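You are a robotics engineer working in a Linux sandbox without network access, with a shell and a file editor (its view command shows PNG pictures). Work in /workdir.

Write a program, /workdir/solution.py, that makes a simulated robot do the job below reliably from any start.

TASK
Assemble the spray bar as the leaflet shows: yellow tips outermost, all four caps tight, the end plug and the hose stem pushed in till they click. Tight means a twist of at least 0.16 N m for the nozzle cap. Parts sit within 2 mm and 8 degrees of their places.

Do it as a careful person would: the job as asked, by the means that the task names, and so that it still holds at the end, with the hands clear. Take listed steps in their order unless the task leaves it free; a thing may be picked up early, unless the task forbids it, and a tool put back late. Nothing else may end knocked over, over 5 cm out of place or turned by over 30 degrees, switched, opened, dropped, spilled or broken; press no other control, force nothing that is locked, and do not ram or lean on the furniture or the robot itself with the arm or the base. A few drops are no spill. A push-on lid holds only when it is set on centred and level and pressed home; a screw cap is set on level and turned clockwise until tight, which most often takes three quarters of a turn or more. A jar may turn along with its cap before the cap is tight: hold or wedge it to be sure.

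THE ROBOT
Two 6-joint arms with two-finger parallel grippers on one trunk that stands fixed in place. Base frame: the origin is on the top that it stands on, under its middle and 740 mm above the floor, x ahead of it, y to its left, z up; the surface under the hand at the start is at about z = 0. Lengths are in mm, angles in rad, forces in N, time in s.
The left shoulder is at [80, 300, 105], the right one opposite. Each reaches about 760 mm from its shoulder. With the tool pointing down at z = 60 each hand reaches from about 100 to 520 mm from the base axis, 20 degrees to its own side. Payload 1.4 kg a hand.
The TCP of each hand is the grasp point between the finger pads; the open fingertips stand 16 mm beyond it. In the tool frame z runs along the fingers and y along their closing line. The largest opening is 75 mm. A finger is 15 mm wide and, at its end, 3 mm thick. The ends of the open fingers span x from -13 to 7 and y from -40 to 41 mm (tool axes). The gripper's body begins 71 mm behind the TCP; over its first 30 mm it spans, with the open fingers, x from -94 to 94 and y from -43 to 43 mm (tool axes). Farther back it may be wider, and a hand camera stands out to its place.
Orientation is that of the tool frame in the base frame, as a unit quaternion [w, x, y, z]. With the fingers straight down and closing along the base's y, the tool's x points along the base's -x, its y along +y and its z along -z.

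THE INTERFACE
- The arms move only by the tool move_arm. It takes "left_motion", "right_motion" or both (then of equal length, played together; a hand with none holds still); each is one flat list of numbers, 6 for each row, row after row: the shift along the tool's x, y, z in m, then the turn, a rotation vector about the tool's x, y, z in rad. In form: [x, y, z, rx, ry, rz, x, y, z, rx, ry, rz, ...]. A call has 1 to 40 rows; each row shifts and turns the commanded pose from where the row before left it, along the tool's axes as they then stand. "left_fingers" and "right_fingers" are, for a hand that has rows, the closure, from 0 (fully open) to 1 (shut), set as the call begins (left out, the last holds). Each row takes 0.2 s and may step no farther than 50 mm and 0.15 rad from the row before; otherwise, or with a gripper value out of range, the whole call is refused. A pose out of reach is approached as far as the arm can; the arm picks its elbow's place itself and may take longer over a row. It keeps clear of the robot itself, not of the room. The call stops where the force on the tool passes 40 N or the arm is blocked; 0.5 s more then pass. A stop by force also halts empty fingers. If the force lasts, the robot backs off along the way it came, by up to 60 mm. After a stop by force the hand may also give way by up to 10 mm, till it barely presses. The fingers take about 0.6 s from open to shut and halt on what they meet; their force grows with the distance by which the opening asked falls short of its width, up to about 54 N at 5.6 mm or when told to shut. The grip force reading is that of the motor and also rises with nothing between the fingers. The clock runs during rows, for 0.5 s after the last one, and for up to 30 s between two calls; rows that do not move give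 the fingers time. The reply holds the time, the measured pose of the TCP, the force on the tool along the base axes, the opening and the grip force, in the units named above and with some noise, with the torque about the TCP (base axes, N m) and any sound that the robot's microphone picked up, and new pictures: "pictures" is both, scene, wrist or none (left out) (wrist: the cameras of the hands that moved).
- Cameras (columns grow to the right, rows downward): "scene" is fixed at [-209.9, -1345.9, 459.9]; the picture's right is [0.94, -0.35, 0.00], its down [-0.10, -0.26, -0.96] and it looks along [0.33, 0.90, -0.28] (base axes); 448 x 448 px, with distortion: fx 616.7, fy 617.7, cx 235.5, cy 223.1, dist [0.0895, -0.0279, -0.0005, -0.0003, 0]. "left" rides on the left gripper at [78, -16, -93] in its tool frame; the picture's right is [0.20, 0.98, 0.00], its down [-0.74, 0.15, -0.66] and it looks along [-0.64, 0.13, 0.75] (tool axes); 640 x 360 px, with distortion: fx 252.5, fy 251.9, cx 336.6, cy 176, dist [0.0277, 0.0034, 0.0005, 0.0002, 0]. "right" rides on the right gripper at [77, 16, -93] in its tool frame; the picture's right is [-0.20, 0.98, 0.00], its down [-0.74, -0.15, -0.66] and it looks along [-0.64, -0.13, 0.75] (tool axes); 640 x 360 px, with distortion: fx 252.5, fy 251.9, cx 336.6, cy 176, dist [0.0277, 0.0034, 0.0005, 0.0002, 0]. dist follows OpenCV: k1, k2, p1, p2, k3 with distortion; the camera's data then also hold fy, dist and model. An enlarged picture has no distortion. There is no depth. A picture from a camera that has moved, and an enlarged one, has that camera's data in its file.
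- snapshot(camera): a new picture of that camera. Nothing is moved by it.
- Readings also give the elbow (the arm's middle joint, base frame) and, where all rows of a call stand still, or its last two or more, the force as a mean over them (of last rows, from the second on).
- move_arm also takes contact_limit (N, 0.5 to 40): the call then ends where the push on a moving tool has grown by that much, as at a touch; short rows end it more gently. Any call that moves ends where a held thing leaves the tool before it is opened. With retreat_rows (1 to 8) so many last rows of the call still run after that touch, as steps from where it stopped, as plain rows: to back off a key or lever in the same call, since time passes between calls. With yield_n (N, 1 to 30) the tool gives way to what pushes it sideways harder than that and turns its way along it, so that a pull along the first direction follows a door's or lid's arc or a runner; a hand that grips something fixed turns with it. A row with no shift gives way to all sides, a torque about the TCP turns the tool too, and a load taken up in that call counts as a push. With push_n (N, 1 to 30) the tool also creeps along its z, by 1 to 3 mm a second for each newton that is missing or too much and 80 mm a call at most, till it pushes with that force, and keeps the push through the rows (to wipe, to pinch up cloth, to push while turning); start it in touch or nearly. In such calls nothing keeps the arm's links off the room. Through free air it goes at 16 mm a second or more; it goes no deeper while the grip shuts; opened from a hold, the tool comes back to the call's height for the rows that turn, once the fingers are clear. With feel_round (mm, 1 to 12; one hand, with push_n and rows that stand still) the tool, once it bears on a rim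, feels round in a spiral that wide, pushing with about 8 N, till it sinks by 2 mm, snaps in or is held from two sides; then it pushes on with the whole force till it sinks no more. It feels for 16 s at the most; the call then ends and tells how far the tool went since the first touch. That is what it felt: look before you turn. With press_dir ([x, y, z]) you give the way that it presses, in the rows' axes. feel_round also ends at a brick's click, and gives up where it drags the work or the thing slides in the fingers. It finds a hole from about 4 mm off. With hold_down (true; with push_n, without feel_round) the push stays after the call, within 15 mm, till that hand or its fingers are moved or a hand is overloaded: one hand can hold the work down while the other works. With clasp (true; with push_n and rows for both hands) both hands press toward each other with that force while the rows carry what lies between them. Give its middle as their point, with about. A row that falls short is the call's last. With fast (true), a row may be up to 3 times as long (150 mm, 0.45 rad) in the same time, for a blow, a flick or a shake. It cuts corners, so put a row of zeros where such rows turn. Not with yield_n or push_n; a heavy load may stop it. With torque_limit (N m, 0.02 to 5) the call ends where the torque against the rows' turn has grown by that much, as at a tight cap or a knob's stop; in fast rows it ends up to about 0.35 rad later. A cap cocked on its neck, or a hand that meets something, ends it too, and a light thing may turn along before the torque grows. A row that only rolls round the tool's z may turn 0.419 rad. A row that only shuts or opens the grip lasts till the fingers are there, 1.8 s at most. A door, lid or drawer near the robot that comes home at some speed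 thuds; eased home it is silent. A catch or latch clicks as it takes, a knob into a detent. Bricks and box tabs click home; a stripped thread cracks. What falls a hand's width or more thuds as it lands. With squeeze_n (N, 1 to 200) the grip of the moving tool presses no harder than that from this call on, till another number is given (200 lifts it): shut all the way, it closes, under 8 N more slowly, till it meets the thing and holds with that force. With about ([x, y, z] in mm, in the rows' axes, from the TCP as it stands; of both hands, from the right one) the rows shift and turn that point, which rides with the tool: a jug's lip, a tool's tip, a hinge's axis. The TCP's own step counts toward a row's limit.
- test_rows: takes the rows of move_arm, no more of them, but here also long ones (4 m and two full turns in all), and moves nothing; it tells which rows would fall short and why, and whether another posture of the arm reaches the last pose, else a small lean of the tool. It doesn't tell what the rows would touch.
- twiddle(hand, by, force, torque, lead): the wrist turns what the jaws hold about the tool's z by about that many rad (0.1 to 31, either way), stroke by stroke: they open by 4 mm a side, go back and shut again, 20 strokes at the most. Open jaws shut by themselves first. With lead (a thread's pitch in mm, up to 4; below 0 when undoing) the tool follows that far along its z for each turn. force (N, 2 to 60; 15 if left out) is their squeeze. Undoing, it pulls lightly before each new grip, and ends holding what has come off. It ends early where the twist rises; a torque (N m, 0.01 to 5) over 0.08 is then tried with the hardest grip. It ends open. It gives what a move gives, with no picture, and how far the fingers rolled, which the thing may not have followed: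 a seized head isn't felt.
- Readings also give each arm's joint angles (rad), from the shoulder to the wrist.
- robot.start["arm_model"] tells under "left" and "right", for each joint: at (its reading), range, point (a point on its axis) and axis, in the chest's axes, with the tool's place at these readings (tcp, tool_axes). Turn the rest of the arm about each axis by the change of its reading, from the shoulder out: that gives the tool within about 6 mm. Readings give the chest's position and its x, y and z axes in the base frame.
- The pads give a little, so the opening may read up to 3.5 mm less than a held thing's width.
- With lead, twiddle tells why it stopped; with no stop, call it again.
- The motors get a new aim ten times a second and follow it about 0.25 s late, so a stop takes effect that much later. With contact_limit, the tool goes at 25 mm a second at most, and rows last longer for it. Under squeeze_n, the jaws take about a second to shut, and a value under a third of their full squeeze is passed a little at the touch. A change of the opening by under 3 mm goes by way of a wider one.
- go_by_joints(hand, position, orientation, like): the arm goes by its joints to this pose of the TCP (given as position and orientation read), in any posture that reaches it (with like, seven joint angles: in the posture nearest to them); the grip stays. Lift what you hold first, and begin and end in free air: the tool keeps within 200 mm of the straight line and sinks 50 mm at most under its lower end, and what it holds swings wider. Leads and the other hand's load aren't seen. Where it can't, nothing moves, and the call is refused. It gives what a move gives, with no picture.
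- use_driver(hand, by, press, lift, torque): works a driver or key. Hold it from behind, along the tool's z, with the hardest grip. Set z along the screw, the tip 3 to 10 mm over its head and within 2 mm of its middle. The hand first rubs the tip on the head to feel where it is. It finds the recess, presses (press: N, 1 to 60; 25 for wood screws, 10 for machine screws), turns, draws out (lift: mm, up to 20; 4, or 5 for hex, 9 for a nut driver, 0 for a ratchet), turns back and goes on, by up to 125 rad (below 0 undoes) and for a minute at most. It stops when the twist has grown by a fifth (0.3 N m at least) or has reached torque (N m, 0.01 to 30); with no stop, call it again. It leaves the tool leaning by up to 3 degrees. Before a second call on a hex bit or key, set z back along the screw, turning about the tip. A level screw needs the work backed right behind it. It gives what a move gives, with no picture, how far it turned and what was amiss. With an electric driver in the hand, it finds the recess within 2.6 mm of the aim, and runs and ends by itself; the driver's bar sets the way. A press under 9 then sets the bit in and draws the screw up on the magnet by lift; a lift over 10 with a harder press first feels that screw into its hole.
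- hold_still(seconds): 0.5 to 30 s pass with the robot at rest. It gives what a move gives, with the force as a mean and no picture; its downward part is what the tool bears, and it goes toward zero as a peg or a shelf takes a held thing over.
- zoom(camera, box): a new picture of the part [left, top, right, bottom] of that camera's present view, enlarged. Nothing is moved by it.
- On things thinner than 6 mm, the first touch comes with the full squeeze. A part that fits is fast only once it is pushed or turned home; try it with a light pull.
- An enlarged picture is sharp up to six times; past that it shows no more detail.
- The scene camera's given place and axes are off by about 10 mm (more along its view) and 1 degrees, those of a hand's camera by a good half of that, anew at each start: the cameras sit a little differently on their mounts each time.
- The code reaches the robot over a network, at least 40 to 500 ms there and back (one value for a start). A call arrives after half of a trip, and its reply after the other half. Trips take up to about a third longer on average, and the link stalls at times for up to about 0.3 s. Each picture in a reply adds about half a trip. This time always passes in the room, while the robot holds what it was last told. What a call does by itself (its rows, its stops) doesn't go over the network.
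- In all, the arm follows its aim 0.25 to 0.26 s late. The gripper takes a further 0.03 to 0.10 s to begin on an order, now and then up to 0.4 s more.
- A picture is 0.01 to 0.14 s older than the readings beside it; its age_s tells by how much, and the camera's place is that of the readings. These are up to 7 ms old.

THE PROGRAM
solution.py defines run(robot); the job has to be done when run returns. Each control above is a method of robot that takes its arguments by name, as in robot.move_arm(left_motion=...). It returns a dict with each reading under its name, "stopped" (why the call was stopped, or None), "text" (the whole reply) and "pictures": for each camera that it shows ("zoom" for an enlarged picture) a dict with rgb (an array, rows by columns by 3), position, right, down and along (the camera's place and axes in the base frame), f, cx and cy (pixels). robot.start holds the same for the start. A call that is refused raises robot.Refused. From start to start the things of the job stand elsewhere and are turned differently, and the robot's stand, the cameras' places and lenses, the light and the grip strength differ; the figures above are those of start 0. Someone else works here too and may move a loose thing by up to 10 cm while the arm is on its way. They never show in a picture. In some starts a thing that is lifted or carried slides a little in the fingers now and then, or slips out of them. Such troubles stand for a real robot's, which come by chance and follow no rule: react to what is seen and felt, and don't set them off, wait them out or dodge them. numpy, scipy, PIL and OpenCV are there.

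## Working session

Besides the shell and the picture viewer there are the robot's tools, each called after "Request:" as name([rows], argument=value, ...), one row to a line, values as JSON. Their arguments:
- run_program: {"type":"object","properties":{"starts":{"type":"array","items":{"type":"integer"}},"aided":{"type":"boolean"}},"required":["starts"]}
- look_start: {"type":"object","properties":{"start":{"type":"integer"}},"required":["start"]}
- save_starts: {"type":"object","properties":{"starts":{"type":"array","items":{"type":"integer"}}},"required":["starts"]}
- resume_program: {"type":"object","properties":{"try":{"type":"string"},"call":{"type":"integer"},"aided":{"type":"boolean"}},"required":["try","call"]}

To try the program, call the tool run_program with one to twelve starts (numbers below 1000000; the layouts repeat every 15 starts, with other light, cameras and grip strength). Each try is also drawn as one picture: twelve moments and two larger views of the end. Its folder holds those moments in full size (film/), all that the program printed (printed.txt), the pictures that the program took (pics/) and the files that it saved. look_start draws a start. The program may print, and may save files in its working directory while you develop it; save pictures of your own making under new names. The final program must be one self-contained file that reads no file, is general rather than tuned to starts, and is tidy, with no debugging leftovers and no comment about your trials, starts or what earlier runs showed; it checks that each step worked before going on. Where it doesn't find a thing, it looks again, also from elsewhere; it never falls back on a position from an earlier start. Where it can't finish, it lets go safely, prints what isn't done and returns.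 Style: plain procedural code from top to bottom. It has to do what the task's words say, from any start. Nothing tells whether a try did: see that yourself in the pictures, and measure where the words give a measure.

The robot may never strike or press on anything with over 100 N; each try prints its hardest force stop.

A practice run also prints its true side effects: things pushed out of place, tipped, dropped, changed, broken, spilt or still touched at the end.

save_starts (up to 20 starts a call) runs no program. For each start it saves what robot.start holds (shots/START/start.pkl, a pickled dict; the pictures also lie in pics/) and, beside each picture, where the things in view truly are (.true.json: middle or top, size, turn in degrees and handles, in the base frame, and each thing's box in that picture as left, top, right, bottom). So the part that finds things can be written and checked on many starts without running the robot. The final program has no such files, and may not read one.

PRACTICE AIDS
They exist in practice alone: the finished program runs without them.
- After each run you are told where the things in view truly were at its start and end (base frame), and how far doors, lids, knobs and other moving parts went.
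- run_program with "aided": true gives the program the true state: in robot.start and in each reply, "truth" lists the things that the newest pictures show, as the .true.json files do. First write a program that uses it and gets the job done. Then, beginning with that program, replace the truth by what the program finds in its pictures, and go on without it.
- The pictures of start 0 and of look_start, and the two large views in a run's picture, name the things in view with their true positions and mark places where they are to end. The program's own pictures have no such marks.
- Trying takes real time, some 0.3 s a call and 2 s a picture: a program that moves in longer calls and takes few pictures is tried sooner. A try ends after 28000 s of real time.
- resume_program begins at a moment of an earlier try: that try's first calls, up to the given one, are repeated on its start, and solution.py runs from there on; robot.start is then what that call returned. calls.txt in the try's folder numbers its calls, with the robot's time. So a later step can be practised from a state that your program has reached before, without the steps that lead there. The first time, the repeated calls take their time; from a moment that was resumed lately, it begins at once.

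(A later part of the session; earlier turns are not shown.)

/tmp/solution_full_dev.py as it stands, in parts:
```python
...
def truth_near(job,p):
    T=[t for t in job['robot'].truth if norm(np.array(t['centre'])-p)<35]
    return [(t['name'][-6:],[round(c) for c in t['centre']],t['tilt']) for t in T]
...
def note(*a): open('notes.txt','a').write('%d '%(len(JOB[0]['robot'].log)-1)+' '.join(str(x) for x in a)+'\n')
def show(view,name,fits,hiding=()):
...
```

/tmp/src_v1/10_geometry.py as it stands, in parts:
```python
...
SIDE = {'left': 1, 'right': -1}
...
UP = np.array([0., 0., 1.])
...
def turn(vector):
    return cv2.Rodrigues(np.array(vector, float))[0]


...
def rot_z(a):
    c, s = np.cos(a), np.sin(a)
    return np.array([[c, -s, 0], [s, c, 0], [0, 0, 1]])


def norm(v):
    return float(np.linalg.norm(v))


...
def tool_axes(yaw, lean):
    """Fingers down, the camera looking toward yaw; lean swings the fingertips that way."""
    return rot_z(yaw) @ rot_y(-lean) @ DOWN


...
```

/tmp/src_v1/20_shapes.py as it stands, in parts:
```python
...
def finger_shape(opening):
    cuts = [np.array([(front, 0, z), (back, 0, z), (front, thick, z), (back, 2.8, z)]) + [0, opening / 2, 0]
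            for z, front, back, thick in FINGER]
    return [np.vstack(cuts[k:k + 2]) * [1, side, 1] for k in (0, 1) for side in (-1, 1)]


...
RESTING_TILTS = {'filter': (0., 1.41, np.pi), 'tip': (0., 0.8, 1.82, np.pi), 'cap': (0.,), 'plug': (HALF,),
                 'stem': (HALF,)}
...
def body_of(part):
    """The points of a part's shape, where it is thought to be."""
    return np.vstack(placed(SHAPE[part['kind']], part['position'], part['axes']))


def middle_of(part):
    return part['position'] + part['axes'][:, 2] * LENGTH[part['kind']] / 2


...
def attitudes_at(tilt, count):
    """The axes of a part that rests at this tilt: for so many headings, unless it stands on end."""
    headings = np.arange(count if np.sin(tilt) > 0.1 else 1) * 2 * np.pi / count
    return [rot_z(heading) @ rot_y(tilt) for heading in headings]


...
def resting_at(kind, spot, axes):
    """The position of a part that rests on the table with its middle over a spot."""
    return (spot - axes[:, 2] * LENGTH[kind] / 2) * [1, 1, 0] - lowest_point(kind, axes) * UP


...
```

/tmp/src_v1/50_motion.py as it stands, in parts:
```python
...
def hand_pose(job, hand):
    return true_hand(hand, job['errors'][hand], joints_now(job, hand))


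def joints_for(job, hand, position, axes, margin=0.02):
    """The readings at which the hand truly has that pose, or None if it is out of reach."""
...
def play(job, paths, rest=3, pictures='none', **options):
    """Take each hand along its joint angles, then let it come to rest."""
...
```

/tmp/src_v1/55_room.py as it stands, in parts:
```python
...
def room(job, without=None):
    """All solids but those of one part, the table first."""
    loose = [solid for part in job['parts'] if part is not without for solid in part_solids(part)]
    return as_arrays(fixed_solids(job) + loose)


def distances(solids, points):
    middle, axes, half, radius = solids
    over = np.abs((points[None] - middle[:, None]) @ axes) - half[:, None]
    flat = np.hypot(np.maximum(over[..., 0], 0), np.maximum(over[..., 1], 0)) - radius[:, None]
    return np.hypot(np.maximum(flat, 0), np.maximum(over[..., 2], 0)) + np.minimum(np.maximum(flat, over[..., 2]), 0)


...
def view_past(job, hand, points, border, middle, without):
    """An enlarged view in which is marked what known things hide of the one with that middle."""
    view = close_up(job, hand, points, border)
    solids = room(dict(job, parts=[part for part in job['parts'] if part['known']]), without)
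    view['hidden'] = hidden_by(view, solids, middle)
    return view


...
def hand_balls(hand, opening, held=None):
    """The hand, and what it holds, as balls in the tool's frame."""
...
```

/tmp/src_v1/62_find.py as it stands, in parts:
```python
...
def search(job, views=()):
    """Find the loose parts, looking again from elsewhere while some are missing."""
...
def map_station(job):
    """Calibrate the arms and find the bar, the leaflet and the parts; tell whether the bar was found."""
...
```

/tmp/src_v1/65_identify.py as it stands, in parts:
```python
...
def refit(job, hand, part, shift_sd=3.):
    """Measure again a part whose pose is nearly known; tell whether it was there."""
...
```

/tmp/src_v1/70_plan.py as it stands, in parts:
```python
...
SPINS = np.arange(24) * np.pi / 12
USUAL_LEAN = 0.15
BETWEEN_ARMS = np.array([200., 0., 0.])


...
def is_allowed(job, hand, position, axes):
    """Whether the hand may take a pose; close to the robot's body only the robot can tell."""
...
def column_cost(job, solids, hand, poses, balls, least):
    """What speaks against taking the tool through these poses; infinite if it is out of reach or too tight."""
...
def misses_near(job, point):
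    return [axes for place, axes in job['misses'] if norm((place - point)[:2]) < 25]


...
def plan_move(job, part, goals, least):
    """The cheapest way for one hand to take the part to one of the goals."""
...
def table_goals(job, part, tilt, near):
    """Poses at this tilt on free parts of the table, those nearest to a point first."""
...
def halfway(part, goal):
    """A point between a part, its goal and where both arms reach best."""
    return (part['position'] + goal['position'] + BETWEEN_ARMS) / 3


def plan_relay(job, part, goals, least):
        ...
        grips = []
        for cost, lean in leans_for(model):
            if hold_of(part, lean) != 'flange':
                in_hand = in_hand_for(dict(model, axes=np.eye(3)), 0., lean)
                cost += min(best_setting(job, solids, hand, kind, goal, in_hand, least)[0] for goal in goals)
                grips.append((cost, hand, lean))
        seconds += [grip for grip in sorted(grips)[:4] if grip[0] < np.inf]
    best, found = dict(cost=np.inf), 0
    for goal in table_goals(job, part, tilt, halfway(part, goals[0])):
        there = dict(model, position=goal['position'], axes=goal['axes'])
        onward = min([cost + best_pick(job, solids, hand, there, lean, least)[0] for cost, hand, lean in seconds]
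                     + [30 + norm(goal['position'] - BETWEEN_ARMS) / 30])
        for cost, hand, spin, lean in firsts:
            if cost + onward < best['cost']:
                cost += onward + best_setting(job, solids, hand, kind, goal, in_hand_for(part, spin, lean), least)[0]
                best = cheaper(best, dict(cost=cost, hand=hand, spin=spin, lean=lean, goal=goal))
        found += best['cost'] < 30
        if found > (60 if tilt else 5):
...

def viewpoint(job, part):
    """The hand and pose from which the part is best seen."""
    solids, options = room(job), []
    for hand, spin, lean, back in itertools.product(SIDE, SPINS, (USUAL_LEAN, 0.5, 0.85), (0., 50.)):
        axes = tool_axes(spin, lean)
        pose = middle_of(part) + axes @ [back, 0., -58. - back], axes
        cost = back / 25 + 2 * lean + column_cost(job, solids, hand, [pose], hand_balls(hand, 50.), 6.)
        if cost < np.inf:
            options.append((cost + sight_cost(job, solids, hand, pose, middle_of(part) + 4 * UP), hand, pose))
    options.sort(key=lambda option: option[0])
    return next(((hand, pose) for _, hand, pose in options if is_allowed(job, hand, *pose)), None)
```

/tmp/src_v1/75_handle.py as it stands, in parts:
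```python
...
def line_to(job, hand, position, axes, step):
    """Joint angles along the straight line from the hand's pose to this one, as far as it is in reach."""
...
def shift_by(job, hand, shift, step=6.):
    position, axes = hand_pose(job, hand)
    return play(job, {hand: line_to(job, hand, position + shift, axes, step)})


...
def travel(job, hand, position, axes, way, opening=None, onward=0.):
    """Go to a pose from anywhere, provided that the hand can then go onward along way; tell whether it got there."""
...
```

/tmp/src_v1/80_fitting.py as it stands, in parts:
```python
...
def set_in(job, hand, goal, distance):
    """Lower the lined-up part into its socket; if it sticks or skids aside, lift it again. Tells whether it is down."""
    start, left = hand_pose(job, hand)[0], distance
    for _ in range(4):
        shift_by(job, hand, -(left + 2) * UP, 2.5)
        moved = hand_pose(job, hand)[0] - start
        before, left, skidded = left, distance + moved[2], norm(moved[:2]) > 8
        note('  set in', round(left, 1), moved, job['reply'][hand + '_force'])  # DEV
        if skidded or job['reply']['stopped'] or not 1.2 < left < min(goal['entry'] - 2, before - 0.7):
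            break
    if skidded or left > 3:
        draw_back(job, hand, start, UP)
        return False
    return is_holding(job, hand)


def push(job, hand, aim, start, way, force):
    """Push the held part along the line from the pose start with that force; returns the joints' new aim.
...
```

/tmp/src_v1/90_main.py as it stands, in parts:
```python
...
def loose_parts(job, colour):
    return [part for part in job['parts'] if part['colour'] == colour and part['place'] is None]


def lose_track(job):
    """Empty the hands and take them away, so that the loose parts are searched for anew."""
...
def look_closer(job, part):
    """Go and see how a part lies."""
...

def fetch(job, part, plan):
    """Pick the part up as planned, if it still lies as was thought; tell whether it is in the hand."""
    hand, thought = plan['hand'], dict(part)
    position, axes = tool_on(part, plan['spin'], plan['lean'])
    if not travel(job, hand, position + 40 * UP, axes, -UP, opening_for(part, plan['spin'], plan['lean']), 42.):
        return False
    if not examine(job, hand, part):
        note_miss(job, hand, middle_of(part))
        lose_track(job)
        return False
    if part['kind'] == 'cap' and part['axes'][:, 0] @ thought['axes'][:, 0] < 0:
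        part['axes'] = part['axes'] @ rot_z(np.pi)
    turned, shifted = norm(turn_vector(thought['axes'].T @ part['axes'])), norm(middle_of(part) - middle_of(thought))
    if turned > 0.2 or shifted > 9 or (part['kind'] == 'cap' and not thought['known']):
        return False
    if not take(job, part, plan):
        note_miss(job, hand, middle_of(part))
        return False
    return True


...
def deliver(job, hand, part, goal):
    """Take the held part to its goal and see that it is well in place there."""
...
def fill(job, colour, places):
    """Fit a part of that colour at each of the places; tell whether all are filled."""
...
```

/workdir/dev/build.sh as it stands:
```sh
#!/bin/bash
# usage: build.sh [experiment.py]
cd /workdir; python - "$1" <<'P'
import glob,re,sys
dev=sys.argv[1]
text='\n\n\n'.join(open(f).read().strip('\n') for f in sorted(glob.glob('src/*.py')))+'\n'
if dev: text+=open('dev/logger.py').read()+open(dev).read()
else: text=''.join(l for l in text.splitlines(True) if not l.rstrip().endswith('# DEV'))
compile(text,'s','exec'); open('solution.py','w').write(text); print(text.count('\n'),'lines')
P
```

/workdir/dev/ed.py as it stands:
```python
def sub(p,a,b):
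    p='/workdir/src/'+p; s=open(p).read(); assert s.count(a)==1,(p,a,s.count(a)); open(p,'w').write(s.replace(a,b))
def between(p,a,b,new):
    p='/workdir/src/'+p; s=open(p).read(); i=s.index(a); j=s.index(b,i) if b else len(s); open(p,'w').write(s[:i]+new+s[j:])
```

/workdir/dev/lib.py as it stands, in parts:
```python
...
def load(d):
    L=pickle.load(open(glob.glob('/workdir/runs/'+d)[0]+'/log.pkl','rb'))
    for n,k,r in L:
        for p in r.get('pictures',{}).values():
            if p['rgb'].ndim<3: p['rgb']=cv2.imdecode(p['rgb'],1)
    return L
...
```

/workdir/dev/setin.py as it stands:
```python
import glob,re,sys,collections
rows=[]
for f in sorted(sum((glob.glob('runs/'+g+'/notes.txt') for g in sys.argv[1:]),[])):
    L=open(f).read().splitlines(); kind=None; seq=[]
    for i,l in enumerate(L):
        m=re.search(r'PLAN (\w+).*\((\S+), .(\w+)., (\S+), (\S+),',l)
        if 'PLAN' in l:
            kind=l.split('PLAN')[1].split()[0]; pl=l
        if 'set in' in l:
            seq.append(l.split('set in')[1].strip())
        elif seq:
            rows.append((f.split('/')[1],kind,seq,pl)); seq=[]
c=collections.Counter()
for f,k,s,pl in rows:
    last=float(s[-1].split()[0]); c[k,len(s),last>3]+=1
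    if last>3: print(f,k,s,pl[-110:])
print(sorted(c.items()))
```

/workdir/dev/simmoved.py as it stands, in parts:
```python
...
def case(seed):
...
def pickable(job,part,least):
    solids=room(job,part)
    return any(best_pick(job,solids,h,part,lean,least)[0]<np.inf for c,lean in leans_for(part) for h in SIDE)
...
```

```bash
cd /workdir; cat dev/ed.py; cat > /tmp/e1.py <<'P'
exec(open('dev/ed.py').read())
sub('80_fitting.py',"""    start, left = hand_pose(job, hand)[0], distance
    for _ in range(4):""","""    start, left, entered = hand_pose(job, hand)[0], distance, max(goal['entry'] - 2, 7.)
    for _ in range(4):""")
sub('80_fitting.py',"min(goal['entry'] - 2, before - 0.7)","min(entered, before - 0.7)")
sub('70_plan.py',"""    for goal in table_goals(job, part, tilt, halfway(part, goals[0])):
        there""","""    for goal in table_goals(job, part, tilt, halfway(part, goals[0])) if firsts else ():
        there""")
sub('70_plan.py',"""def viewpoint(job, part):""",'''def free_pushes(job, part):
    """The ways and lengths by which a part can be pushed along the table, those that leave it most room first."""
    solids, body, pushes = [column[1:] for column in room(job, part)], body_of(part), []
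    over = middle_of(part) + np.outer((0, 25), UP)
    for way in (rot_z(heading)[:, 0] for heading in SPINS[::2]):
        for length in range(8, 49, 8):
            if distances(solids, body + length * way).min() < 2:
                break
            pushes.append((distances(solids, over + length * way).min(), way, length))
    pushes.sort(key=lambda push: -push[0])
    return [(way, length) for gap, way, length in pushes if length > 10 and gap > distances(solids, over).min()]


def plan_nudge(job, part):
    """The hand, the tool's axes and the stops by which shut fingers push a part to a freer spot, or None."""
    everything, others, body = room(job), room(job, part), body_of(part)
    tilts = [turn(angle * rot_z(heading)[:, 0]) for angle in (0.35, 0.7) for heading in SPINS[::3]]
    tools = [(hand, tilt @ tool_axes(spin, 0.)) for tilt in [np.eye(3)] + tilts for spin in SPINS[::2] for hand in SIDE]
    tools = [(hand, axes) for hand, axes in tools if joints_for(job, hand, middle_of(part), axes) is not None]
    for (way, length), (hand, axes) in itertools.product(free_pushes(job, part), tools):
        balls = hand_balls(hand, NEARLY_SHUT)
        ends = balls[balls[:, 2] > 0, :3] @ axes.T
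        start = middle_of(part) * [1, 1, 0] - ends[ends[:, 2] < ends[:, 2].min() + 4].mean(0) * [1, 1, 0]
        start += way * ((body @ way).min() - ((start + ends) @ way).max() - 4) + UP * (3 - ends[:, 2].min())
        inward = [(start - back * axes[:, 2], axes) for back in (0, 12, 25, 45)]
        along = [(start + step * way, axes) for step in np.linspace(length + 4, 0, 4, endpoint=False)]
        if (column_cost(job, everything, hand, inward, balls, 1.) < np.inf
                and column_cost(job, others, hand, along, balls, 1.) < np.inf and is_allowed(job, hand, start, axes)):
            return hand, axes, [inward[-1][0], start, along[0][0]]
    return None


def viewpoint(job, part):''')
sub('70_plan.py',"USUAL_LEAN = 0.15\n","USUAL_LEAN = 0.15\nNEARLY_SHUT = 3.\n")
P
python /tmp/e1.py
cat > dev/simnudge.py <<'P'
import sys
exec(open('/workdir/dev/simmoved.py').read().split("if __name__=='__main__':\n  for")[0])
def trial(name,job,part):
    out=[]
    for n in range(4):
        t=time.time(); plan=plan_nudge(job,part); t=round(time.time()-t,1)
        if not plan: out.append(('none',t)); break
        hand,axes,(a,s,e)=plan; d=e-s; d=d*(1-4/norm(d)); part['position']=part['position']+d
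        ok=next((l for l in (2.,0.,-2.) if pickable(job,part,l)),None)
        out.append((hand,d[:2].round().tolist(),axes[:,2].round(2).tolist(),t,ok))
        if ok is not None: break
    print(name,part['kind'],out,flush=True)
for seed in sys.argv[1:]:
    if seed=='x':
        job=pickle.load(open('/workdir/runs/035_start114/job.pkl','rb')); job['misses']=[]; trial('114',job,job['parts'][5])
    else: job,part,gap=case(int(seed)); trial(seed,job,part)
P
(python dev/simnudge.py x 56 89 106 208 217 223 329 342 > /tmp/n0.txt & python dev/simnudge.py 501 580 722 729 1043 1063 1134 1177 1199 > /tmp/n1.txt; wait); cat /tmp/n0.txt /tmp/n1.txt
```

```text
def sub(p,a,b):
    p='/workdir/src/'+p; s=open(p).read(); assert s.count(a)==1,(p,a,s.count(a)); open(p,'w').write(s.replace(a,b))
def between(p,a,b,new):
    p='/workdir/src/'+p; s=open(p).read(); i=s.index(a); j=s.index(b,i) if b else len(s); open(p,'w').write(s[:i]+new+s[j:])
114 tip [('left', [24.0, 42.0], [0.24, -0.24, -0.94], 0.9, 2.0)]
56 plug [('none', 45.3)]
89 tip [('none', 43.0)]
106 cap [('left', [20.0, 35.0], [-0.46, 0.46, -0.76], 1.1, 2.0)]
208 stem [('left', [24.0, 0.0], [0.64, -0.0, -0.76], 29.6, None), ('right', [14.0, 8.0], [0.0, 0.64, -0.76], 24.7, 2.0)]
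217 tip [('none', 23.1)]
223 tip [('left', [-8.0, -14.0], [0.0, 0.0, -1.0], 11.3, None), ('left', [-20.0, 35.0], [-0.0, -0.64, -0.76], 1.0, -2.0)]
329 stem [('right', [0.0, -48.0], [0.64, -0.0, -0.76], 1.3, 2.0)]
342 stem [('right', [24.0, -42.0], [0.46, 0.46, -0.76], 13.0, 2.0)]
501 tip [('left', [35.0, 20.0], [0.0, 0.0, -1.0], 4.5, 2.0)]
580 cap [('none', 34.2)]
722 filter [('left', [48.0, 0.0], [-0.24, -0.24, -0.94], 3.6, 2.0)]
729 tip [('right', [48.0, 0.0], [0.0, 0.64, -0.76], 1.4, 2.0)]
1043 tip [('none', 27.2)]
1063 filter [('right', [-48.0, 0.0], [0.0, 0.64, -0.76], 3.4, 2.0)]
1134 cap [('left', [24.0, 42.0], [-0.46, 0.46, -0.76], 2.9, 2.0)]
1177 plug [('left', [42.0, 24.0], [-0.0, -0.64, -0.76], 3.2, 2.0)]
1199 filter [('left', [-14.0, -8.0], [0.46, -0.46, -0.76], 2.5, None), ('left', [-8.0, -14.0], [0.24, -0.24, -0.94], 5.5, 0.0)]
```

```bash
cd /workdir; cat > /tmp/e1.py <<'P'
exec(open('dev/ed.py').read())
between('70_plan.py','def free_pushes','def viewpoint','''def nudges(job, part, hand, axes):
    """The pushes that shut fingers can give a part with the tool held so: cost, start and end of each."""
    everything, others, body = room(job), room(job, part), body_of(part)
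    above_table, middle = [column[1:] for column in others], middle_of(part)
    balls, ends = hand_balls(hand, NEARLY_SHUT), finger_shape(NEARLY_SHUT)[:2]
    ends = np.vstack([0.6 * piece[:4] + 0.4 * piece[4:] for piece in ends] + [piece[:4] for piece in ends]) @ axes.T
    for way in (rot_z(heading)[:, 0] for heading in SPINS[::2]):
        start = (middle - 16 * axes[:, 2]) * [1, 1, 0] + UP * (3 - ends[:, 2].min())
        start += way * ((body @ way).min() - ((start + ends) @ way).max() - 4)
        cost = column_cost(job, everything, hand, [(start - back * axes[:, 2], axes) for back in (0, 20, 45)], balls, 1.)
        for length in range(8, 49, 8):
            if cost == np.inf or distances(above_table, body + length * way).min() < 2:
                break
            end = start + (length + 4) * way
            cost = max(cost, column_cost(job, others, hand, [(end, axes)], balls, 1.))
            yield cost - min(30., distances(above_table, middle + length * way + 15 * UP[None]).min()) / 3, start, end


def plan_nudge(job, part):
    """The hand, the tool's axes, start and end of the push that best frees a part from a tight spot, or None."""
    tilts = [np.eye(3)] + [turn(angle * rot_z(heading)[:, 0]) for angle in (0.45, 0.85) for heading in SPINS[::3]]
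    options = []
    for hand, spin, tilt in itertools.product(SIDE, SPINS[::2], tilts):
        axes = tilt @ tool_axes(spin, 0.)
        if joints_for(job, hand, middle_of(part), axes) is not None:
            options += [(cost, hand, axes, *stops) for cost, *stops in nudges(job, part, hand, axes) if cost < np.inf]
    options.sort(key=lambda option: option[0])
    return next((option[1:] for option in options if is_allowed(job, option[1], option[3], option[2])), None)


''')
P
python /tmp/e1.py; sed -i 's/hand,axes,(a,s,e)=plan/hand,axes,s,e=plan/' dev/simnudge.py
(python dev/simnudge.py x 56 89 106 208 217 223 329 342 > /tmp/n0.txt & python dev/simnudge.py 501 580 722 729 1043 1063 1134 1177 1199 > /tmp/n1.txt; wait); cat /tmp/n0.txt /tmp/n1.txt
```

```text
114 tip [('left', [12.0, 21.0], [0.31, -0.31, -0.9], 16.4, 2.0)]
56 plug [('left', [21.0, -12.0], [-0.0, -0.75, -0.66], 11.2, 2.0)]
89 tip [('left', [4.0, -7.0], [-0.0, -0.75, -0.66], 12.1, None), ('none', 11.5)]
106 cap [('left', [0.0, 40.0], [-0.31, 0.31, -0.9], 12.2, 0.0)]
208 stem [('right', [4.0, 7.0], [0.0, 0.75, -0.66], 17.1, None), ('left', [8.0, 0.0], [0.43, -0.0, -0.9], 13.2, None), ('right', [-8.0, 0.0], [0.0, 0.75, -0.66], 12.8, None), ('left', [8.0, 0.0], [0.43, -0.0, -0.9], 13.6, None)]
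217 tip [('left', [8.0, 0.0], [0.31, -0.31, -0.9], 9.3, None), ('left', [7.0, 4.0], [0.43, -0.0, -0.9], 7.9, None), ('none', 8.1)]
223 tip [('left', [-8.0, -14.0], [-0.0, -0.43, -0.9], 12.5, None), ('left', [0.0, 8.0], [-0.31, 0.31, -0.9], 13.3, None), ('left', [0.0, 8.0], [-0.31, 0.31, -0.9], 14.8, None), ('left', [0.0, 8.0], [-0.31, 0.31, -0.9], 14.8, None)]
329 stem [('right', [-24.0, 0.0], [0.0, 0.43, -0.9], 20.3, 2.0)]
342 stem [('right', [-35.0, 20.0], [0.53, 0.53, -0.66], 19.8, 2.0)]
501 tip [('left', [40.0, 0.0], [-0.0, -0.43, -0.9], 5.6, 2.0)]
580 cap [('right', [14.0, 8.0], [0.31, -0.31, -0.9], 10.9, 2.0)]
722 filter [('left', [28.0, -16.0], [-0.0, -0.43, -0.9], 17.9, 2.0)]
729 tip [('right', [28.0, 16.0], [0.0, 0.75, -0.66], 15.2, 2.0)]
1043 tip [('left', [-7.0, 4.0], [-0.0, -0.43, -0.9], 11.4, None), ('none', 12.8)]
1063 filter [('right', [-40.0, 0.0], [0.53, 0.53, -0.66], 16.5, 2.0)]
1134 cap [('left', [0.0, -24.0], [-0.43, 0.0, -0.9], 11.9, 0.0)]
1177 plug [('right', [-48.0, 0.0], [0.31, -0.31, -0.9], 24.8, 2.0)]
1199 filter [('left', [4.0, 7.0], [0.43, -0.0, -0.9], 7.7, None), ('left', [4.0, 7.0], [0.43, -0.0, -0.9], 7.0, None), ('left', [7.0, -4.0], [0.31, -0.31, -0.9], 7.6, None), ('left', [8.0, 14.0], [0.43, -0.0, -0.9], 7.2, None)]
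```

```bash
cd /workdir; cat > /tmp/e1.py <<'P'
exec(open('dev/ed.py').read())
sub('70_plan.py',"""            yield cost - min(30., distances(above_table, middle + length * way + 15 * UP[None]).min()) / 3, start, end
""","""            gap = distances(above_table, (middle + length * way + 15 * UP)[None]).min()
            yield cost - min(gap, 30.) - min(length, 32.) / 3, start, end
""")
P
python /tmp/e1.py
(python dev/simnudge.py x 56 89 106 208 217 223 329 342 > /tmp/n0.txt & python dev/simnudge.py 501 580 722 729 1043 1063 1134 1177 1199 > /tmp/n1.txt; wait); cat /tmp/n0.txt /tmp/n1.txt
```

```text
114 tip [('left', [16.0, 28.0], [0.31, -0.31, -0.9], 16.6, 2.0)]
56 plug [('left', [21.0, -12.0], [-0.0, -0.75, -0.66], 6.5, 2.0)]
89 tip [('left', [14.0, -8.0], [-0.0, -0.75, -0.66], 8.3, None), ('left', [-14.0, 8.0], [-0.31, -0.31, -0.9], 6.1, None), ('left', [14.0, -8.0], [-0.0, -0.75, -0.66], 8.2, None), ('left', [-14.0, 8.0], [-0.31, -0.31, -0.9], 7.3, None)]
106 cap [('left', [0.0, 40.0], [-0.31, 0.31, -0.9], 7.1, 0.0)]
208 stem [('right', [14.0, -8.0], [0.43, -0.0, -0.9], 9.6, None), ('right', [32.0, 0.0], [0.0, 0.75, -0.66], 10.8, 2.0)]
217 tip [('left', [14.0, 8.0], [0.43, -0.0, -0.9], 6.6, None), ('left', [0.0, -8.0], [0.53, -0.53, -0.66], 6.2, None), ('none', 5.3)]
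223 tip [('left', [-12.0, -21.0], [-0.0, -0.43, -0.9], 11.6, None), ('left', [0.0, 32.0], [-0.43, 0.0, -0.9], 13.0, None), ('left', [0.0, 32.0], [-0.43, 0.0, -0.9], 14.4, 2.0)]
329 stem [('right', [-32.0, 0.0], [0.0, 0.43, -0.9], 20.2, 2.0)]
342 stem [('right', [-35.0, 20.0], [0.53, 0.53, -0.66], 18.2, 2.0)]
501 tip [('left', [40.0, 0.0], [-0.0, -0.43, -0.9], 8.1, 2.0)]
580 cap [('right', [14.0, 8.0], [0.31, -0.31, -0.9], 12.2, 2.0)]
722 filter [('left', [28.0, -16.0], [-0.0, -0.43, -0.9], 10.6, 2.0)]
729 tip [('right', [28.0, 16.0], [0.0, 0.75, -0.66], 11.2, 2.0)]
1043 tip [('left', [-7.0, 4.0], [-0.0, -0.43, -0.9], 8.4, None), ('none', 7.4)]
1063 filter [('right', [-40.0, 0.0], [0.53, 0.53, -0.66], 9.5, 2.0)]
1134 cap [('left', [0.0, -32.0], [-0.43, 0.0, -0.9], 7.4, 2.0)]
1177 plug [('right', [-48.0, 0.0], [0.31, -0.31, -0.9], 19.2, 2.0)]
1199 filter [('left', [8.0, 14.0], [0.43, -0.0, -0.9], 5.4, None), ('left', [21.0, -12.0], [0.31, -0.31, -0.9], 4.6, None), ('none', 6.0)]
```

```bash
cd /workdir; cat > /tmp/e1.py <<'P'
exec(open('dev/ed.py').read())
sub('90_main.py','''def fetch(job, part, plan):''','''def nudge(job, part):
    """Push a part that can't be gripped where it lies to a freer spot, where it is then sought anew."""
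    plan, thought = plan_nudge(job, part), part['position']
    note('NUDGE', middle_of(part), plan and (plan[0], plan[1][:, 2], plan[2], plan[3] - plan[2]), truth_near(job, middle_of(part)))  # DEV
    if plan:
        hand, axes, start, end = plan
        if travel(job, hand, start - 45 * axes[:, 2], axes, axes[:, 2], NEARLY_SHUT, 45.):
            refit(job, hand, part)
            note('  shift', part['position'] - thought)  # DEV
            for stop in (start, end, start):
                if play(job, {hand: line_to(job, hand, stop + part['position'] - thought, axes, 3.)})['stopped']:
                    break
                note('  at', hand_pose(job, hand)[0] - stop - part['position'] + thought, job['reply'][hand + '_force'])  # DEV
                show(view_past(job, hand, body_of(part), 30., middle_of(part), part), 'nudge', None)  # DEV
            shift_by(job, hand, -45 * axes[:, 2])
    lose_track(job)


def fetch(job, part, plan):''')
sub('90_main.py','''        if not plan:
            if part['known']:''','''        if not plan and part['known'] and misses_near(job, middle_of(part)):
            nudge(job, part)
        elif not plan:
            if part['known']:''')
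P
python /tmp/e1.py
cat > dev/stage.py <<'P'


def stage(job, colour, target):
    part = min(loose_parts(job, colour), key=lambda p: norm(p['position'] - target))
    kind = part['kind']; look_closer(job, part)
    side = np.sign(target[1] - job['bar'][0][1])
    for n in range(4):
        solids = [c[1:] for c in room(job, part)]
        spots = [target + [dx, side * dy, 0] for dx, dy in ((-42, 5), (42, 5), (-35, 30), (35, 30), (0, 45))]
        goals = [dict(place=None, position=resting_at(kind, s, a), axes=a, out=UP, entry=10.) for s in spots for a in attitudes_at(RESTING_TILTS[kind][0], 8)]
        goals = [g for g in goals if distances(solids, body_of(dict(part, **g))).min() > 6]
        plan = plan_move(job, part, goals, 2.)
        note('STAGE', colour, plan['cost'])
        if plan['cost'] == np.inf: return False
        if fetch(job, part, plan):
            deliver(job, plan['hand'], part, plan['goal']); break
    else: return False
    for n in range(2):
        look_closer(job, part)
        if not part['known'] or job['lost'] or norm((middle_of(part) - target)[:2]) < 9: break
        tilts = [np.eye(3)] + [turn(angle * rot_z(heading)[:, 0]) for angle in (0.45,) for heading in SPINS[::3]]
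        opts = []
        for hand, spin, tilt in itertools.product(SIDE, SPINS[::2], tilts):
            axes = tilt @ tool_axes(spin, 0.)
            if joints_for(job, hand, middle_of(part), axes) is not None:
                opts += [(norm((middle_of(part) + (e - s) * (1 - 4 / norm(e - s)) - target)[:2]) + 0.05 * c, hand, axes, s, e) for c, s, e in nudges(job, part, hand, axes) if c < np.inf]
        if not opts: break
        _, hand, axes, s, e = min(opts, key=lambda o: o[0]); thought = part['position']
        note('STAGE push', middle_of(part), e - s)
        if not travel(job, hand, s - 45 * axes[:, 2], axes, axes[:, 2], NEARLY_SHUT, 45.): break
        refit(job, hand, part)
        for stop in (s, e, s): play(job, {hand: line_to(job, hand, stop + part['position'] - thought, axes, 3.)})
        shift_by(job, hand, -45 * axes[:, 2]); part['position'] = part['position'] + (e - s) * (1 - 4 / norm(e - s))
    note('STAGED', middle_of(part), truth_near(job, middle_of(part)))
    lose_track(job)
    return True


def main(job):
    map_station(job)
    for colour in ('orange', 'blue'):
        side = 1 if colour == 'orange' else -1
        if job['lost']: search(job)
        stage(job, colour, job['bar'][0] + job['bar'][1] @ [0, side * 166, 0])
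        note('FILLED', colour, fill(job, colour, (colour,)))
P
dev/build.sh dev/full.py; cat dev/full.py | head; python - <<'P'
s=open('/workdir/dev/full.py').read(); print(len(s))
P
```

```text
2259 lines

1
```

Request:
run_program(starts=[113,114], aided=true)

```text
start 113: the program ran to its end; ended at 1522 s after 685 calls; force stops 0; side effects: none; picture: runs/036_start113/film.png
truly, at the start (base frame, mm): tip filter middle [184.0, -193.0, 7.0], turned 115.0 degrees; spray tip middle [149.0, -383.0, 8.0], turned 88.0 degrees; tip filter middle [382.0, 28.0, 15.0], turned 156.0 degrees; spray tip middle [135.0, -60.0, 11.0], turned -100.0 degrees; tip filter middle [278.0, -143.0, 15.0], turned -84.0 degrees; spray tip middle [415.0, -98.0, 11.0], turned 131.0 degrees; tip filter middle [380.0, -352.0, 15.0], turned 16.0 degrees; spray tip middle [405.0, -230.0, 11.0], turned -157.0 degrees; nozzle cap middle [520.0, 98.0, 11.0], turned -179.0 degrees; nozzle cap middle [287.0, -13.0, 11.0], turned -161.0 degrees; nozzle cap middle [348.0, -463.0, 11.0], turned 77.0 degrees; nozzle cap middle [45.0, -450.0, 11.0], turned 123.0 degrees; end plug middle [268.0, 127.0, 10.0], turned -92.0 degrees; hose stem middle [292.0, -549.0, 10.0], turned 166.0 degrees; spray bar leaflet middle [581.0, -223.0, 133.0], turned -96.0 degrees
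truly, at the end (base frame, mm): spray tip middle [340.0, -93.0, 89.0], turned 86.0 degrees; spray tip middle [340.0, -171.0, 89.0], turned -114.0 degrees; spray tip middle [339.0, -249.0, 89.0], turned -154.0 degrees; spray tip middle [340.0, -327.0, 89.0], turned -97.0 degrees; nozzle cap middle [340.0, -93.0, 79.0], turned 122.0 degrees; nozzle cap middle [340.0, -171.0, 79.0], turned -148.0 degrees; nozzle cap middle [340.0, -327.0, 79.0], turned -162.0 degrees; nozzle cap middle [340.0, -249.0, 79.0], turned -153.0 degrees; end plug middle [340.0, -40.0, 40.0], turned 179.0 degrees; hose stem middle [340.0, -389.0, 40.0], turned 1.0 degrees; clear strainer dome middle [230.0, -910.0, 29.0], turned -90.0 degrees; clogged screen middle [410.0, -890.0, 25.0], turned -90.0 degrees
The spray bar is assembled.

start 114: the program ran to its end; ended at 1094 s after 506 calls; force stops 0; side effects: none; picture: runs/036_start114/film.png
truly, at the start (base frame, mm): tip filter middle [296.0, 340.0, 15.0], turned 38.0 degrees; spray tip middle [311.0, -222.0, 11.0], turned -155.0 degrees; tip filter middle [278.0, 49.0, 15.0], turned -75.0 degrees; spray tip middle [291.0, 114.0, 11.0], turned 89.0 degrees; tip filter middle [117.0, -112.0, 15.0], turned 105.0 degrees; spray tip middle [129.0, -377.0, 11.0], turned 17.0 degrees; tip filter middle [417.0, 165.0, 15.0], turned 38.0 degrees; spray tip middle [379.0, -335.0, 11.0], turned -128.0 degrees; nozzle cap middle [216.0, 242.0, 11.0], turned 22.0 degrees; nozzle cap middle [395.0, 112.0, 11.0], turned 81.0 degrees; nozzle cap middle [158.0, -452.0, 11.0], turned 18.0 degrees; nozzle cap middle [115.0, -39.0, 11.0], turned -108.0 degrees; end plug middle [303.0, 192.0, 10.0], turned -124.0 degrees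; hose stem middle [360.0, -251.0, 10.0], turned 119.0 degrees; spray bar leaflet middle [595.0, 48.0, 133.0], turned -87.0 degrees
truly, at the end (base frame, mm): spray tip middle [340.0, 57.0, 89.0], turned -106.0 degrees; tip filter middle [340.0, -99.0, 69.0], turned 148.0 degrees; spray tip middle [340.0, -21.0, 89.0], turned 105.0 degrees; tip filter middle [340.0, -177.0, 69.0], turned 14.0 degrees; spray tip middle [340.0, -99.0, 89.0], turned 32.0 degrees; spray tip middle [339.0, -177.0, 89.0], turned -9.0 degrees; nozzle cap middle [340.0, 57.0, 79.0], turned -61.0 degrees; nozzle cap middle [340.0, -21.0, 79.0], turned 120.0 degrees; nozzle cap middle [340.0, -177.0, 79.0], turned -174.0 degrees; nozzle cap middle [340.0, -99.0, 79.0], turned -123.0 degrees; end plug middle [340.0, 110.0, 40.0], turned 180.0 degrees; hose stem middle [340.0, -239.0, 40.0], turned 0.0 degrees; clear strainer dome middle [230.0, -760.0, 29.0], turned -90.0 degrees; blue ring nut middle [320.0, -740.0, 9.0], turned -90.0 degrees; clogged screen middle [410.0, -740.0, 25.0], turned -90.0 degrees
The spray bar is assembled.
```

```bash
cd /workdir; python dev/setin.py '036_*' | cut -c1-300; grep -h -E "set in|PLAN|laid|LOST|MISS|NUDGE|NOT SE|seated" runs/036_start113/notes.txt | cut -c1-180 | head -70; dev/build.sh dev/stage.py
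```

```text
[(('black', 1, False), 7), (('black', 2, False), 1), (('green', 1, False), 7), (('green', 2, False), 1), (('red', 1, False), 4), (('yellow', 1, False), 4)]
20 PLAN green [380.2  28.3   0. ] [0. 0. 1.] (3.4, 'right', 6.02, 0.15, 3, array([339.2, -92.1,  54. ])) 5.8
35   set in 0.4 [  0.    0.7 -29.1] [1.7, -0.3, 2.2]
38   seated True [-0.   0.5  0.4] [('filter', [340, -93, 69], 0)]
38 PLAN green [ 378.  -350.5    0. ] [0. 0. 1.] (4.3, 'right', 0.0, 0.0, 0, array([ 338.1, -326.1,   54. ])) 4.1
59   set in 1.2 [  0.7   0.2 -24.8] [1.0, 0.5, 2.2]
60   set in 1.1 [  0.7  -0.3 -24.9] [1.1, 0.0, 5.1]
63   seated True [ 0.2 -0.3  0.2] [('filter', [340, -327, 69], 0)]
63 PLAN green [ 277.1 -142.1    0. ] [0. 0. 1.] (3.0, 'right', 1.57, 0.15, 2, array([ 338.8, -170.1,   54. ])) 2.9
86   set in 0.5 [  1.2   0.5 -26. ] [0.9, 0.5, 3.6]
89   seated True [-0.2  0.1  0.1] [('filter', [340, -171, 69], 0)]
89 PLAN green [ 160.7 -200.3   13.1] [1. 0. 0.] False 0.0
124 PLAN green [ 192.  -180.5    6. ] [-0.6 -0.8  0.2] (3.0, 'left', 0.26, 1.75, None, array([157.2,  92.6,   5.1])) 29.0
144 laid down [157.4  92.    5.6] [0.9 0.5 0.2]
144 PLAN green [157.4  92.    5.6] [0.9 0.5 0.2] (3.7, 'left', 3.4, -0.71, None, array([170., 100.,  -0.])) 1.7
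162 laid down [170.8  98.3   1.1] [0. 0. 1.]
162 PLAN green [170.8  98.3   1.1] [0. 0. 1.] (4.3, 'right', 0.0, 0.15, 1, array([ 338.4, -248.1,   54. ])) 4.0
166 PLAN green [171.4 102.3   1.3] [ 0. -0.  1.] (4.3, 'right', 0.26, 0.15, 1, array([ 338.4, -248.1,   54. ])) 3.9
185   set in -0.8 [  0.2  -0.7 -28. ] [-0.9, -0.8, 2.4]
188   seated True [ 0.4  0.1 -0. ] [('filter', [340, -249, 69], 0)]
190 PLAN yellow [ 147.9 -380.7    0. ] [0. 0. 1.] (3.4, 'right', 4.71, 0.0, 0, array([ 338.1, -326.1,   78. ])) 1.7
208 PLAN yellow [ 136.8 -382.6   13. ] [ 1.   0.1 -0.3] (8.8, 'right', 0.26, 1.97, None, array([281.2,  54.9,  10.6])) 7.3
227 laid down [281.6  55.5  10.2] [ 0.8  0.5 -0.2]
227 PLAN yellow [281.6  55.5  10.2] [ 0.8  0.5 -0.2] (7.6, 'left', 0.0, 1.24, 3, array([339.2, -92.1,  78. ])) 0.2
249   set in 0.3 [  0.5  -1.1 -10.8] [-1.1, 0.6, 1.6]
252   seated True [-0.3 -0.7  0.2] [('ay tip', [341, -93, 89], 0), ('filter', [340, -93, 69], 0)]
252 PLAN yellow [ 402.4 -229.     0. ] [0. 0. 1.] (1.8, 'right', 0.0, 0.15, 0, array([ 338.1, -326.1,   78. ])) 0.6
272   set in 0.6 [  0.4  -0.1 -10.7] [1.1, -0.2, 3.1]
275   seated True [-0.5  0.3  0.3] [('filter', [340, -327, 69], 0), ('ay tip', [340, -326, 89], 0)]
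275 PLAN red [134.3 -59.5   0. ] [0. 0. 1.] (2.2, 'right', 1.31, 0.15, 2, array([ 338.8, -170.1,   78. ])) 1.8
296   set in 0.5 [ -0.9  -0.  -10.3] [1.8, 0.3, 5.1]
299   seated True [-0.6  1.   1. ] [('ay tip', [339, -171, 89], 0), ('filter', [340, -171, 69], 0)]
299 PLAN red [412.9 -98.3   0. ] [0. 0. 1.] (2.1, 'right', 5.76, 0.15, 1, array([ 338.4, -248.1,   78. ])) 0.8
316   set in 0.3 [-1.6 -0.4 -9.2] [1.3, 0.4, 4.2]
319   seated True [-0.4 -0.4  0.3] [('filter', [340, -249, 69], 0), ('ay tip', [340, -248, 89], 0)]
319 PLAN black [514.6  98.9   0. ] [0. 0. 1.] (3.2, 'left', 5.76, 0.45, 3, array([339.2, -92.1,  73.5])) 0.6
323 PLAN black [522.9  96.6   0.3] [ 0. -0.  1.] (3.4, 'left', 0.0, 0.45, 3, array([339.2, -92.1,  73.5])) 0.5
342   set in -0.7 [  0.8  -0.8 -32.5] [1.2, -3.0, 0.3]
380 PLAN black [ 344.6 -461.1    0. ] [0. 0. 1.] (1.5, 'right', 0.52, 0.15, 0, array([ 338.1, -326.1,   73.5])) 0.6
383 PLAN black [ 346.7 -460.4   -0.7] [0. 0. 1.] (1.5, 'right', 3.14, 0.15, 0, array([ 338.1, -326.1,   73.5])) 0.7
402   set in -0.9 [  0.3   0.1 -30.7] [-1.4, 0.0, 0.0]
431 PLAN black [286.6 -13.1   0. ] [0. 0. 1.] (1.8, 'right', 1.57, 0.15, 2, array([ 338.8, -170.1,   73.5])) 1.4
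434 PLAN black [286.2 -10.6  -1.5] [0. 0. 1.] (1.9, 'right', 0.0, 0.15, 2, array([ 338.8, -170.1,   73.5])) 2.1
453   set in 1.2 [  0.8  -0.5 -29.2] [1.4, 1.1, 4.8]
454   set in 1.0 [  0.8  -0.3 -29.4] [1.2, 0.3, 5.7]
485 PLAN black [ 320.6 -319.1    0. ] [0. 0. 1.] None 2.1
488 MISS
488 LOST None
530 PLAN black [  46.6 -447.1    0. ] [0. 0. 1.] (2.6, 'right', 3.67, 0.15, 1, array([ 338.4, -248.1,   73.5])) 3.9
542 PLAN black [  42.5 -447.7    4. ] [0. 0. 1.] (2.9, 'right', 0.26, 0.15, 1, array([ 338.4, -248.1,   73.5])) 2.7
563   set in -1.4 [  2.5   0.  -31.8] [0.0, 0.2, 0.1]
592 PLAN orange [249.4 129.6  10.3] [1. 0. 0.] False 0.0
596 PLAN orange [274.9 110.1  10.5] [-0.4  0.9  0. ] (2.3, 'left', 3.14, -1.41, 'orange', array([339.3, -55.7,  40. ])) 1.2
621 MISS
628 laid down [315.9  12.   12.4] [ 0.9  0.5 -0. ]
628 PLAN orange [315.9  12.   12.4] [ 0.9  0.5 -0. ] (3.3, 'right', 0.0, 1.72, 'orange', array([339.3, -55.7,  40. ])) 1.0
657   seated True [ 0.  -0.4  0.4] [('d plug', [340, -40, 40], 90)]
657 PLAN blue [ 263.1 -545.     9.6] [1. 0. 0.] False 0.0
660 PLAN blue [ 280.9 -524.    11.1] [ 0.4 -0.9 -0. ] (3.5, 'right', 0.0, 1.47, 'blue', array([ 337.9, -362.5,   40. ])) 0.5
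684   seated True [-0.7  0.3  0.1] [('e stem', [340, -389, 40], 90)]
2303 lines
```

Request:
run_program(starts=[115,116,117,118], aided=true)

```text
start 115: the program ran to its end; ended at 1397 s after 606 calls; force stops 0; side effects: none; picture: runs/037_start115/film.png
truly, at the start (base frame, mm): tip filter middle [263.0, -86.0, 15.0], turned -14.0 degrees; spray tip middle [263.0, 259.0, 11.0], turned 22.0 degrees; tip filter middle [271.0, 57.0, 15.0], turned 143.0 degrees; spray tip middle [389.0, -174.0, 11.0], turned -161.0 degrees; tip filter middle [219.0, 350.0, 15.0], turned -42.0 degrees; spray tip middle [412.0, 147.0, 11.0], turned -125.0 degrees; tip filter middle [161.0, -163.0, 15.0], turned -129.0 degrees; spray tip middle [118.0, -5.0, 11.0], turned -155.0 degrees; nozzle cap middle [197.0, 423.0, 11.0], turned 15.0 degrees; nozzle cap middle [422.0, 212.0, 11.0], turned 3.0 degrees; nozzle cap middle [427.0, -4.0, 11.0], turned 106.0 degrees; nozzle cap middle [322.0, -325.0, 11.0], turned 158.0 degrees; end plug middle [279.0, 329.0, 10.0], turned -124.0 degrees; hose stem middle [517.0, -218.0, 10.0], turned 107.0 degrees; spray bar leaflet middle [611.0, 84.0, 133.0], turned -90.0 degrees; clogged screen middle [410.0, -640.0, 25.0], turned -90.0 degrees
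truly, at the end (base frame, mm): tip filter middle [263.0, -86.0, 15.0], turned -14.0 degrees; spray tip middle [263.0, 259.0, 11.0], turned 22.0 degrees; tip filter middle [271.0, 57.0, 15.0], turned 143.0 degrees; spray tip middle [389.0, -174.0, 11.0], turned -161.0 degrees; tip filter middle [219.0, 350.0, 15.0], turned -42.0 degrees; spray tip middle [412.0, 147.0, 11.0], turned -125.0 degrees; tip filter middle [161.0, -163.0, 15.0], turned -129.0 degrees; spray tip middle [118.0, -5.0, 11.0], turned -155.0 degrees; nozzle cap middle [197.0, 423.0, 11.0], turned 15.0 degrees; nozzle cap middle [422.0, 212.0, 11.0], turned 3.0 degrees; nozzle cap middle [427.0, -4.0, 11.0], turned 106.0 degrees; nozzle cap middle [322.0, -325.0, 11.0], turned 158.0 degrees; end plug middle [340.0, 210.0, 40.0], turned 180.0 degrees; hose stem middle [340.0, -139.0, 40.0], turned 1.0 degrees; spray bar leaflet middle [611.0, 84.0, 133.0], turned -90.0 degrees

start 116: the program ran to its end; ended at 876 s after 415 calls; force stops 0; side effects: none; picture: runs/037_start116/film.png
truly, at the start (base frame, mm): tip filter middle [272.0, 323.0, 15.0], turned 14.0 degrees; spray tip middle [146.0, 304.0, 11.0], turned 169.0 degrees; tip filter middle [39.0, 583.0, 15.0], turned 95.0 degrees; spray tip middle [237.0, 65.0, 11.0], turned 36.0 degrees; tip filter middle [270.0, 361.0, 15.0], turned -118.0 degrees; spray tip middle [164.0, 0.0, 11.0], turned -44.0 degrees; spray tip middle [255.0, 258.0, 11.0], turned -157.0 degrees; nozzle cap middle [96.0, 631.0, 11.0], turned -12.0 degrees; nozzle cap middle [347.0, 529.0, 11.0], turned -127.0 degrees; nozzle cap middle [67.0, 110.0, 11.0], turned -45.0 degrees; nozzle cap middle [450.0, 34.0, 11.0], turned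 -67.0 degrees; end plug middle [458.0, 631.0, 10.0], turned -116.0 degrees; hose stem middle [365.0, 76.0, 10.0], turned 146.0 degrees; clogged screen middle [410.0, -340.0, 25.0], turned -90.0 degrees; blue ring nut middle [320.0, -340.0, 9.0], turned -90.0 degrees; spray bar leaflet middle [580.0, 347.0, 133.0], turned -80.0 degrees
truly, at the end (base frame, mm): tip filter middle [272.0, 323.0, 15.0], turned 14.0 degrees; spray tip middle [146.0, 304.0, 11.0], turned 169.0 degrees; tip filter middle [39.0, 583.0, 15.0], turned 95.0 degrees; spray tip middle [237.0, 65.0, 11.0], turned 36.0 degrees; tip filter middle [270.0, 361.0, 15.0], turned -118.0 degrees; spray tip middle [164.0, 0.0, 11.0], turned -44.0 degrees; tip filter middle [291.0, 150.0, 15.0], turned -106.0 degrees; spray tip middle [255.0, 258.0, 11.0], turned -157.0 degrees; nozzle cap middle [96.0, 631.0, 11.0], turned -12.0 degrees; nozzle cap middle [347.0, 529.0, 11.0], turned -127.0 degrees; nozzle cap middle [67.0, 110.0, 11.0], turned -45.0 degrees; nozzle cap middle [450.0, 34.0, 11.0], turned -67.0 degrees; end plug middle [340.0, 510.0, 40.0], turned 0.0 degrees; hose stem middle [340.0, 161.0, 40.0], turned 180.0 degrees; clean screen middle [230.0, -630.0, 25.0], turned -90.0 degrees; clear strainer dome middle [230.0, -360.0, 29.0], turned -90.0 degrees

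start 117: the program ran to its end; ended at 833 s after 234 calls; force stops 0; side effects: none; picture: runs/037_start117/film.png
truly, at the start (base frame, mm): tip filter middle [282.0, 205.0, 15.0], turned -30.0 degrees; spray tip middle [229.0, -93.0, 15.0], turned -100.0 degrees; tip filter middle [274.0, 151.0, 15.0], turned -1.0 degrees; spray tip middle [138.0, -21.0, 11.0], turned 13.0 degrees; tip filter middle [165.0, 46.0, 15.0], turned -36.0 degrees; spray tip middle [402.0, 64.0, 11.0], turned -60.0 degrees; tip filter middle [454.0, -49.0, 15.0], turned 133.0 degrees; spray tip middle [161.0, 250.0, 11.0], turned -22.0 degrees; nozzle cap middle [435.0, 326.0, 11.0], turned -106.0 degrees; nozzle cap middle [440.0, 135.0, 11.0], turned 101.0 degrees; nozzle cap middle [94.0, -115.0, 11.0], turned 40.0 degrees; nozzle cap middle [312.0, -189.0, 11.0], turned -147.0 degrees; end plug middle [355.0, 340.0, 10.0], turned -130.0 degrees; hose stem middle [315.0, -64.0, 10.0], turned 168.0 degrees; clogged screen middle [410.0, -540.0, 25.0], turned -90.0 degrees; spray bar leaflet middle [603.0, 121.0, 133.0], turned -88.0 degrees
truly, at the end (base frame, mm): tip filter middle [282.0, 205.0, 15.0], turned -30.0 degrees; spray tip middle [229.0, -93.0, 15.0], turned -100.0 degrees; tip filter middle [274.0, 151.0, 15.0], turned -1.0 degrees; spray tip middle [138.0, -21.0, 11.0], turned 13.0 degrees; tip filter middle [165.0, 46.0, 15.0], turned -36.0 degrees; spray tip middle [402.0, 64.0, 11.0], turned -60.0 degrees; tip filter middle [454.0, -49.0, 15.0], turned 133.0 degrees; spray tip middle [161.0, 250.0, 11.0], turned -22.0 degrees; nozzle cap middle [435.0, 326.0, 11.0], turned -106.0 degrees; nozzle cap middle [440.0, 135.0, 11.0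], turned 101.0 degrees; nozzle cap middle [94.0, -115.0, 11.0], turned 40.0 degrees; nozzle cap middle [312.0, -189.0, 11.0], turned -147.0 degrees; end plug middle [340.0, 310.0, 40.0], turned 180.0 degrees; hose stem middle [340.0, -39.0, 40.0], turned 1.0 degrees; spray bar leaflet middle [603.0, 121.0, 133.0], turned -88.0 degrees

start 118: the program ran to its end; ended at 1800 s after 682 calls; force stops 0; side effects: none; picture: runs/037_start118/film.png
truly, at the start (base frame, mm): tip filter middle [249.0, 230.0, 15.0], turned 128.0 degrees; spray tip middle [250.0, 34.0, 11.0], turned 143.0 degrees; spray tip middle [283.0, -90.0, 11.0], turned 69.0 degrees; tip filter middle [280.0, -203.0, 15.0], turned -91.0 degrees; spray tip middle [165.0, -345.0, 11.0], turned -158.0 degrees; tip filter middle [313.0, 11.0, 15.0], turned 157.0 degrees; spray tip middle [441.0, -335.0, 11.0], turned 58.0 degrees; nozzle cap middle [320.0, 151.0, 11.0], turned 48.0 degrees; nozzle cap middle [369.0, 31.0, 11.0], turned -109.0 degrees; nozzle cap middle [278.0, -397.0, 11.0], turned -99.0 degrees; nozzle cap middle [127.0, -531.0, 11.0], turned 147.0 degrees; end plug middle [416.0, 160.0, 10.0], turned -79.0 degrees; hose stem middle [413.0, -416.0, 10.0], turned 135.0 degrees; spray bar leaflet middle [579.0, -75.0, 133.0], turned -94.0 degrees
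truly, at the end (base frame, mm): tip filter middle [249.0, 230.0, 15.0], turned 128.0 degrees; spray tip middle [250.0, 34.0, 11.0], turned 143.0 degrees; tip filter middle [318.0, -131.0, 21.0], turned -137.0 degrees; spray tip middle [283.0, -90.0, 11.0], turned 69.0 degrees; tip filter middle [280.0, -203.0, 15.0], turned -91.0 degrees; spray tip middle [165.0, -345.0, 11.0], turned -158.0 degrees; tip filter middle [320.0, -5.0, 15.0], turned 150.0 degrees; spray tip middle [441.0, -335.0, 11.0], turned 58.0 degrees; nozzle cap middle [320.0, 151.0, 11.0], turned 48.0 degrees; nozzle cap middle [369.0, 31.0, 11.0], turned -109.0 degrees; nozzle cap middle [278.0, -397.0, 11.0], turned -99.0 degrees; nozzle cap middle [127.0, -531.0, 11.0], turned 147.0 degrees; end plug middle [344.0, -11.0, 10.0], turned -82.0 degrees; hose stem middle [340.0, -339.0, 40.0], turned 1.0 degrees; spray bar leaflet middle [579.0, -75.0, 133.0], turned -94.0 degrees
```

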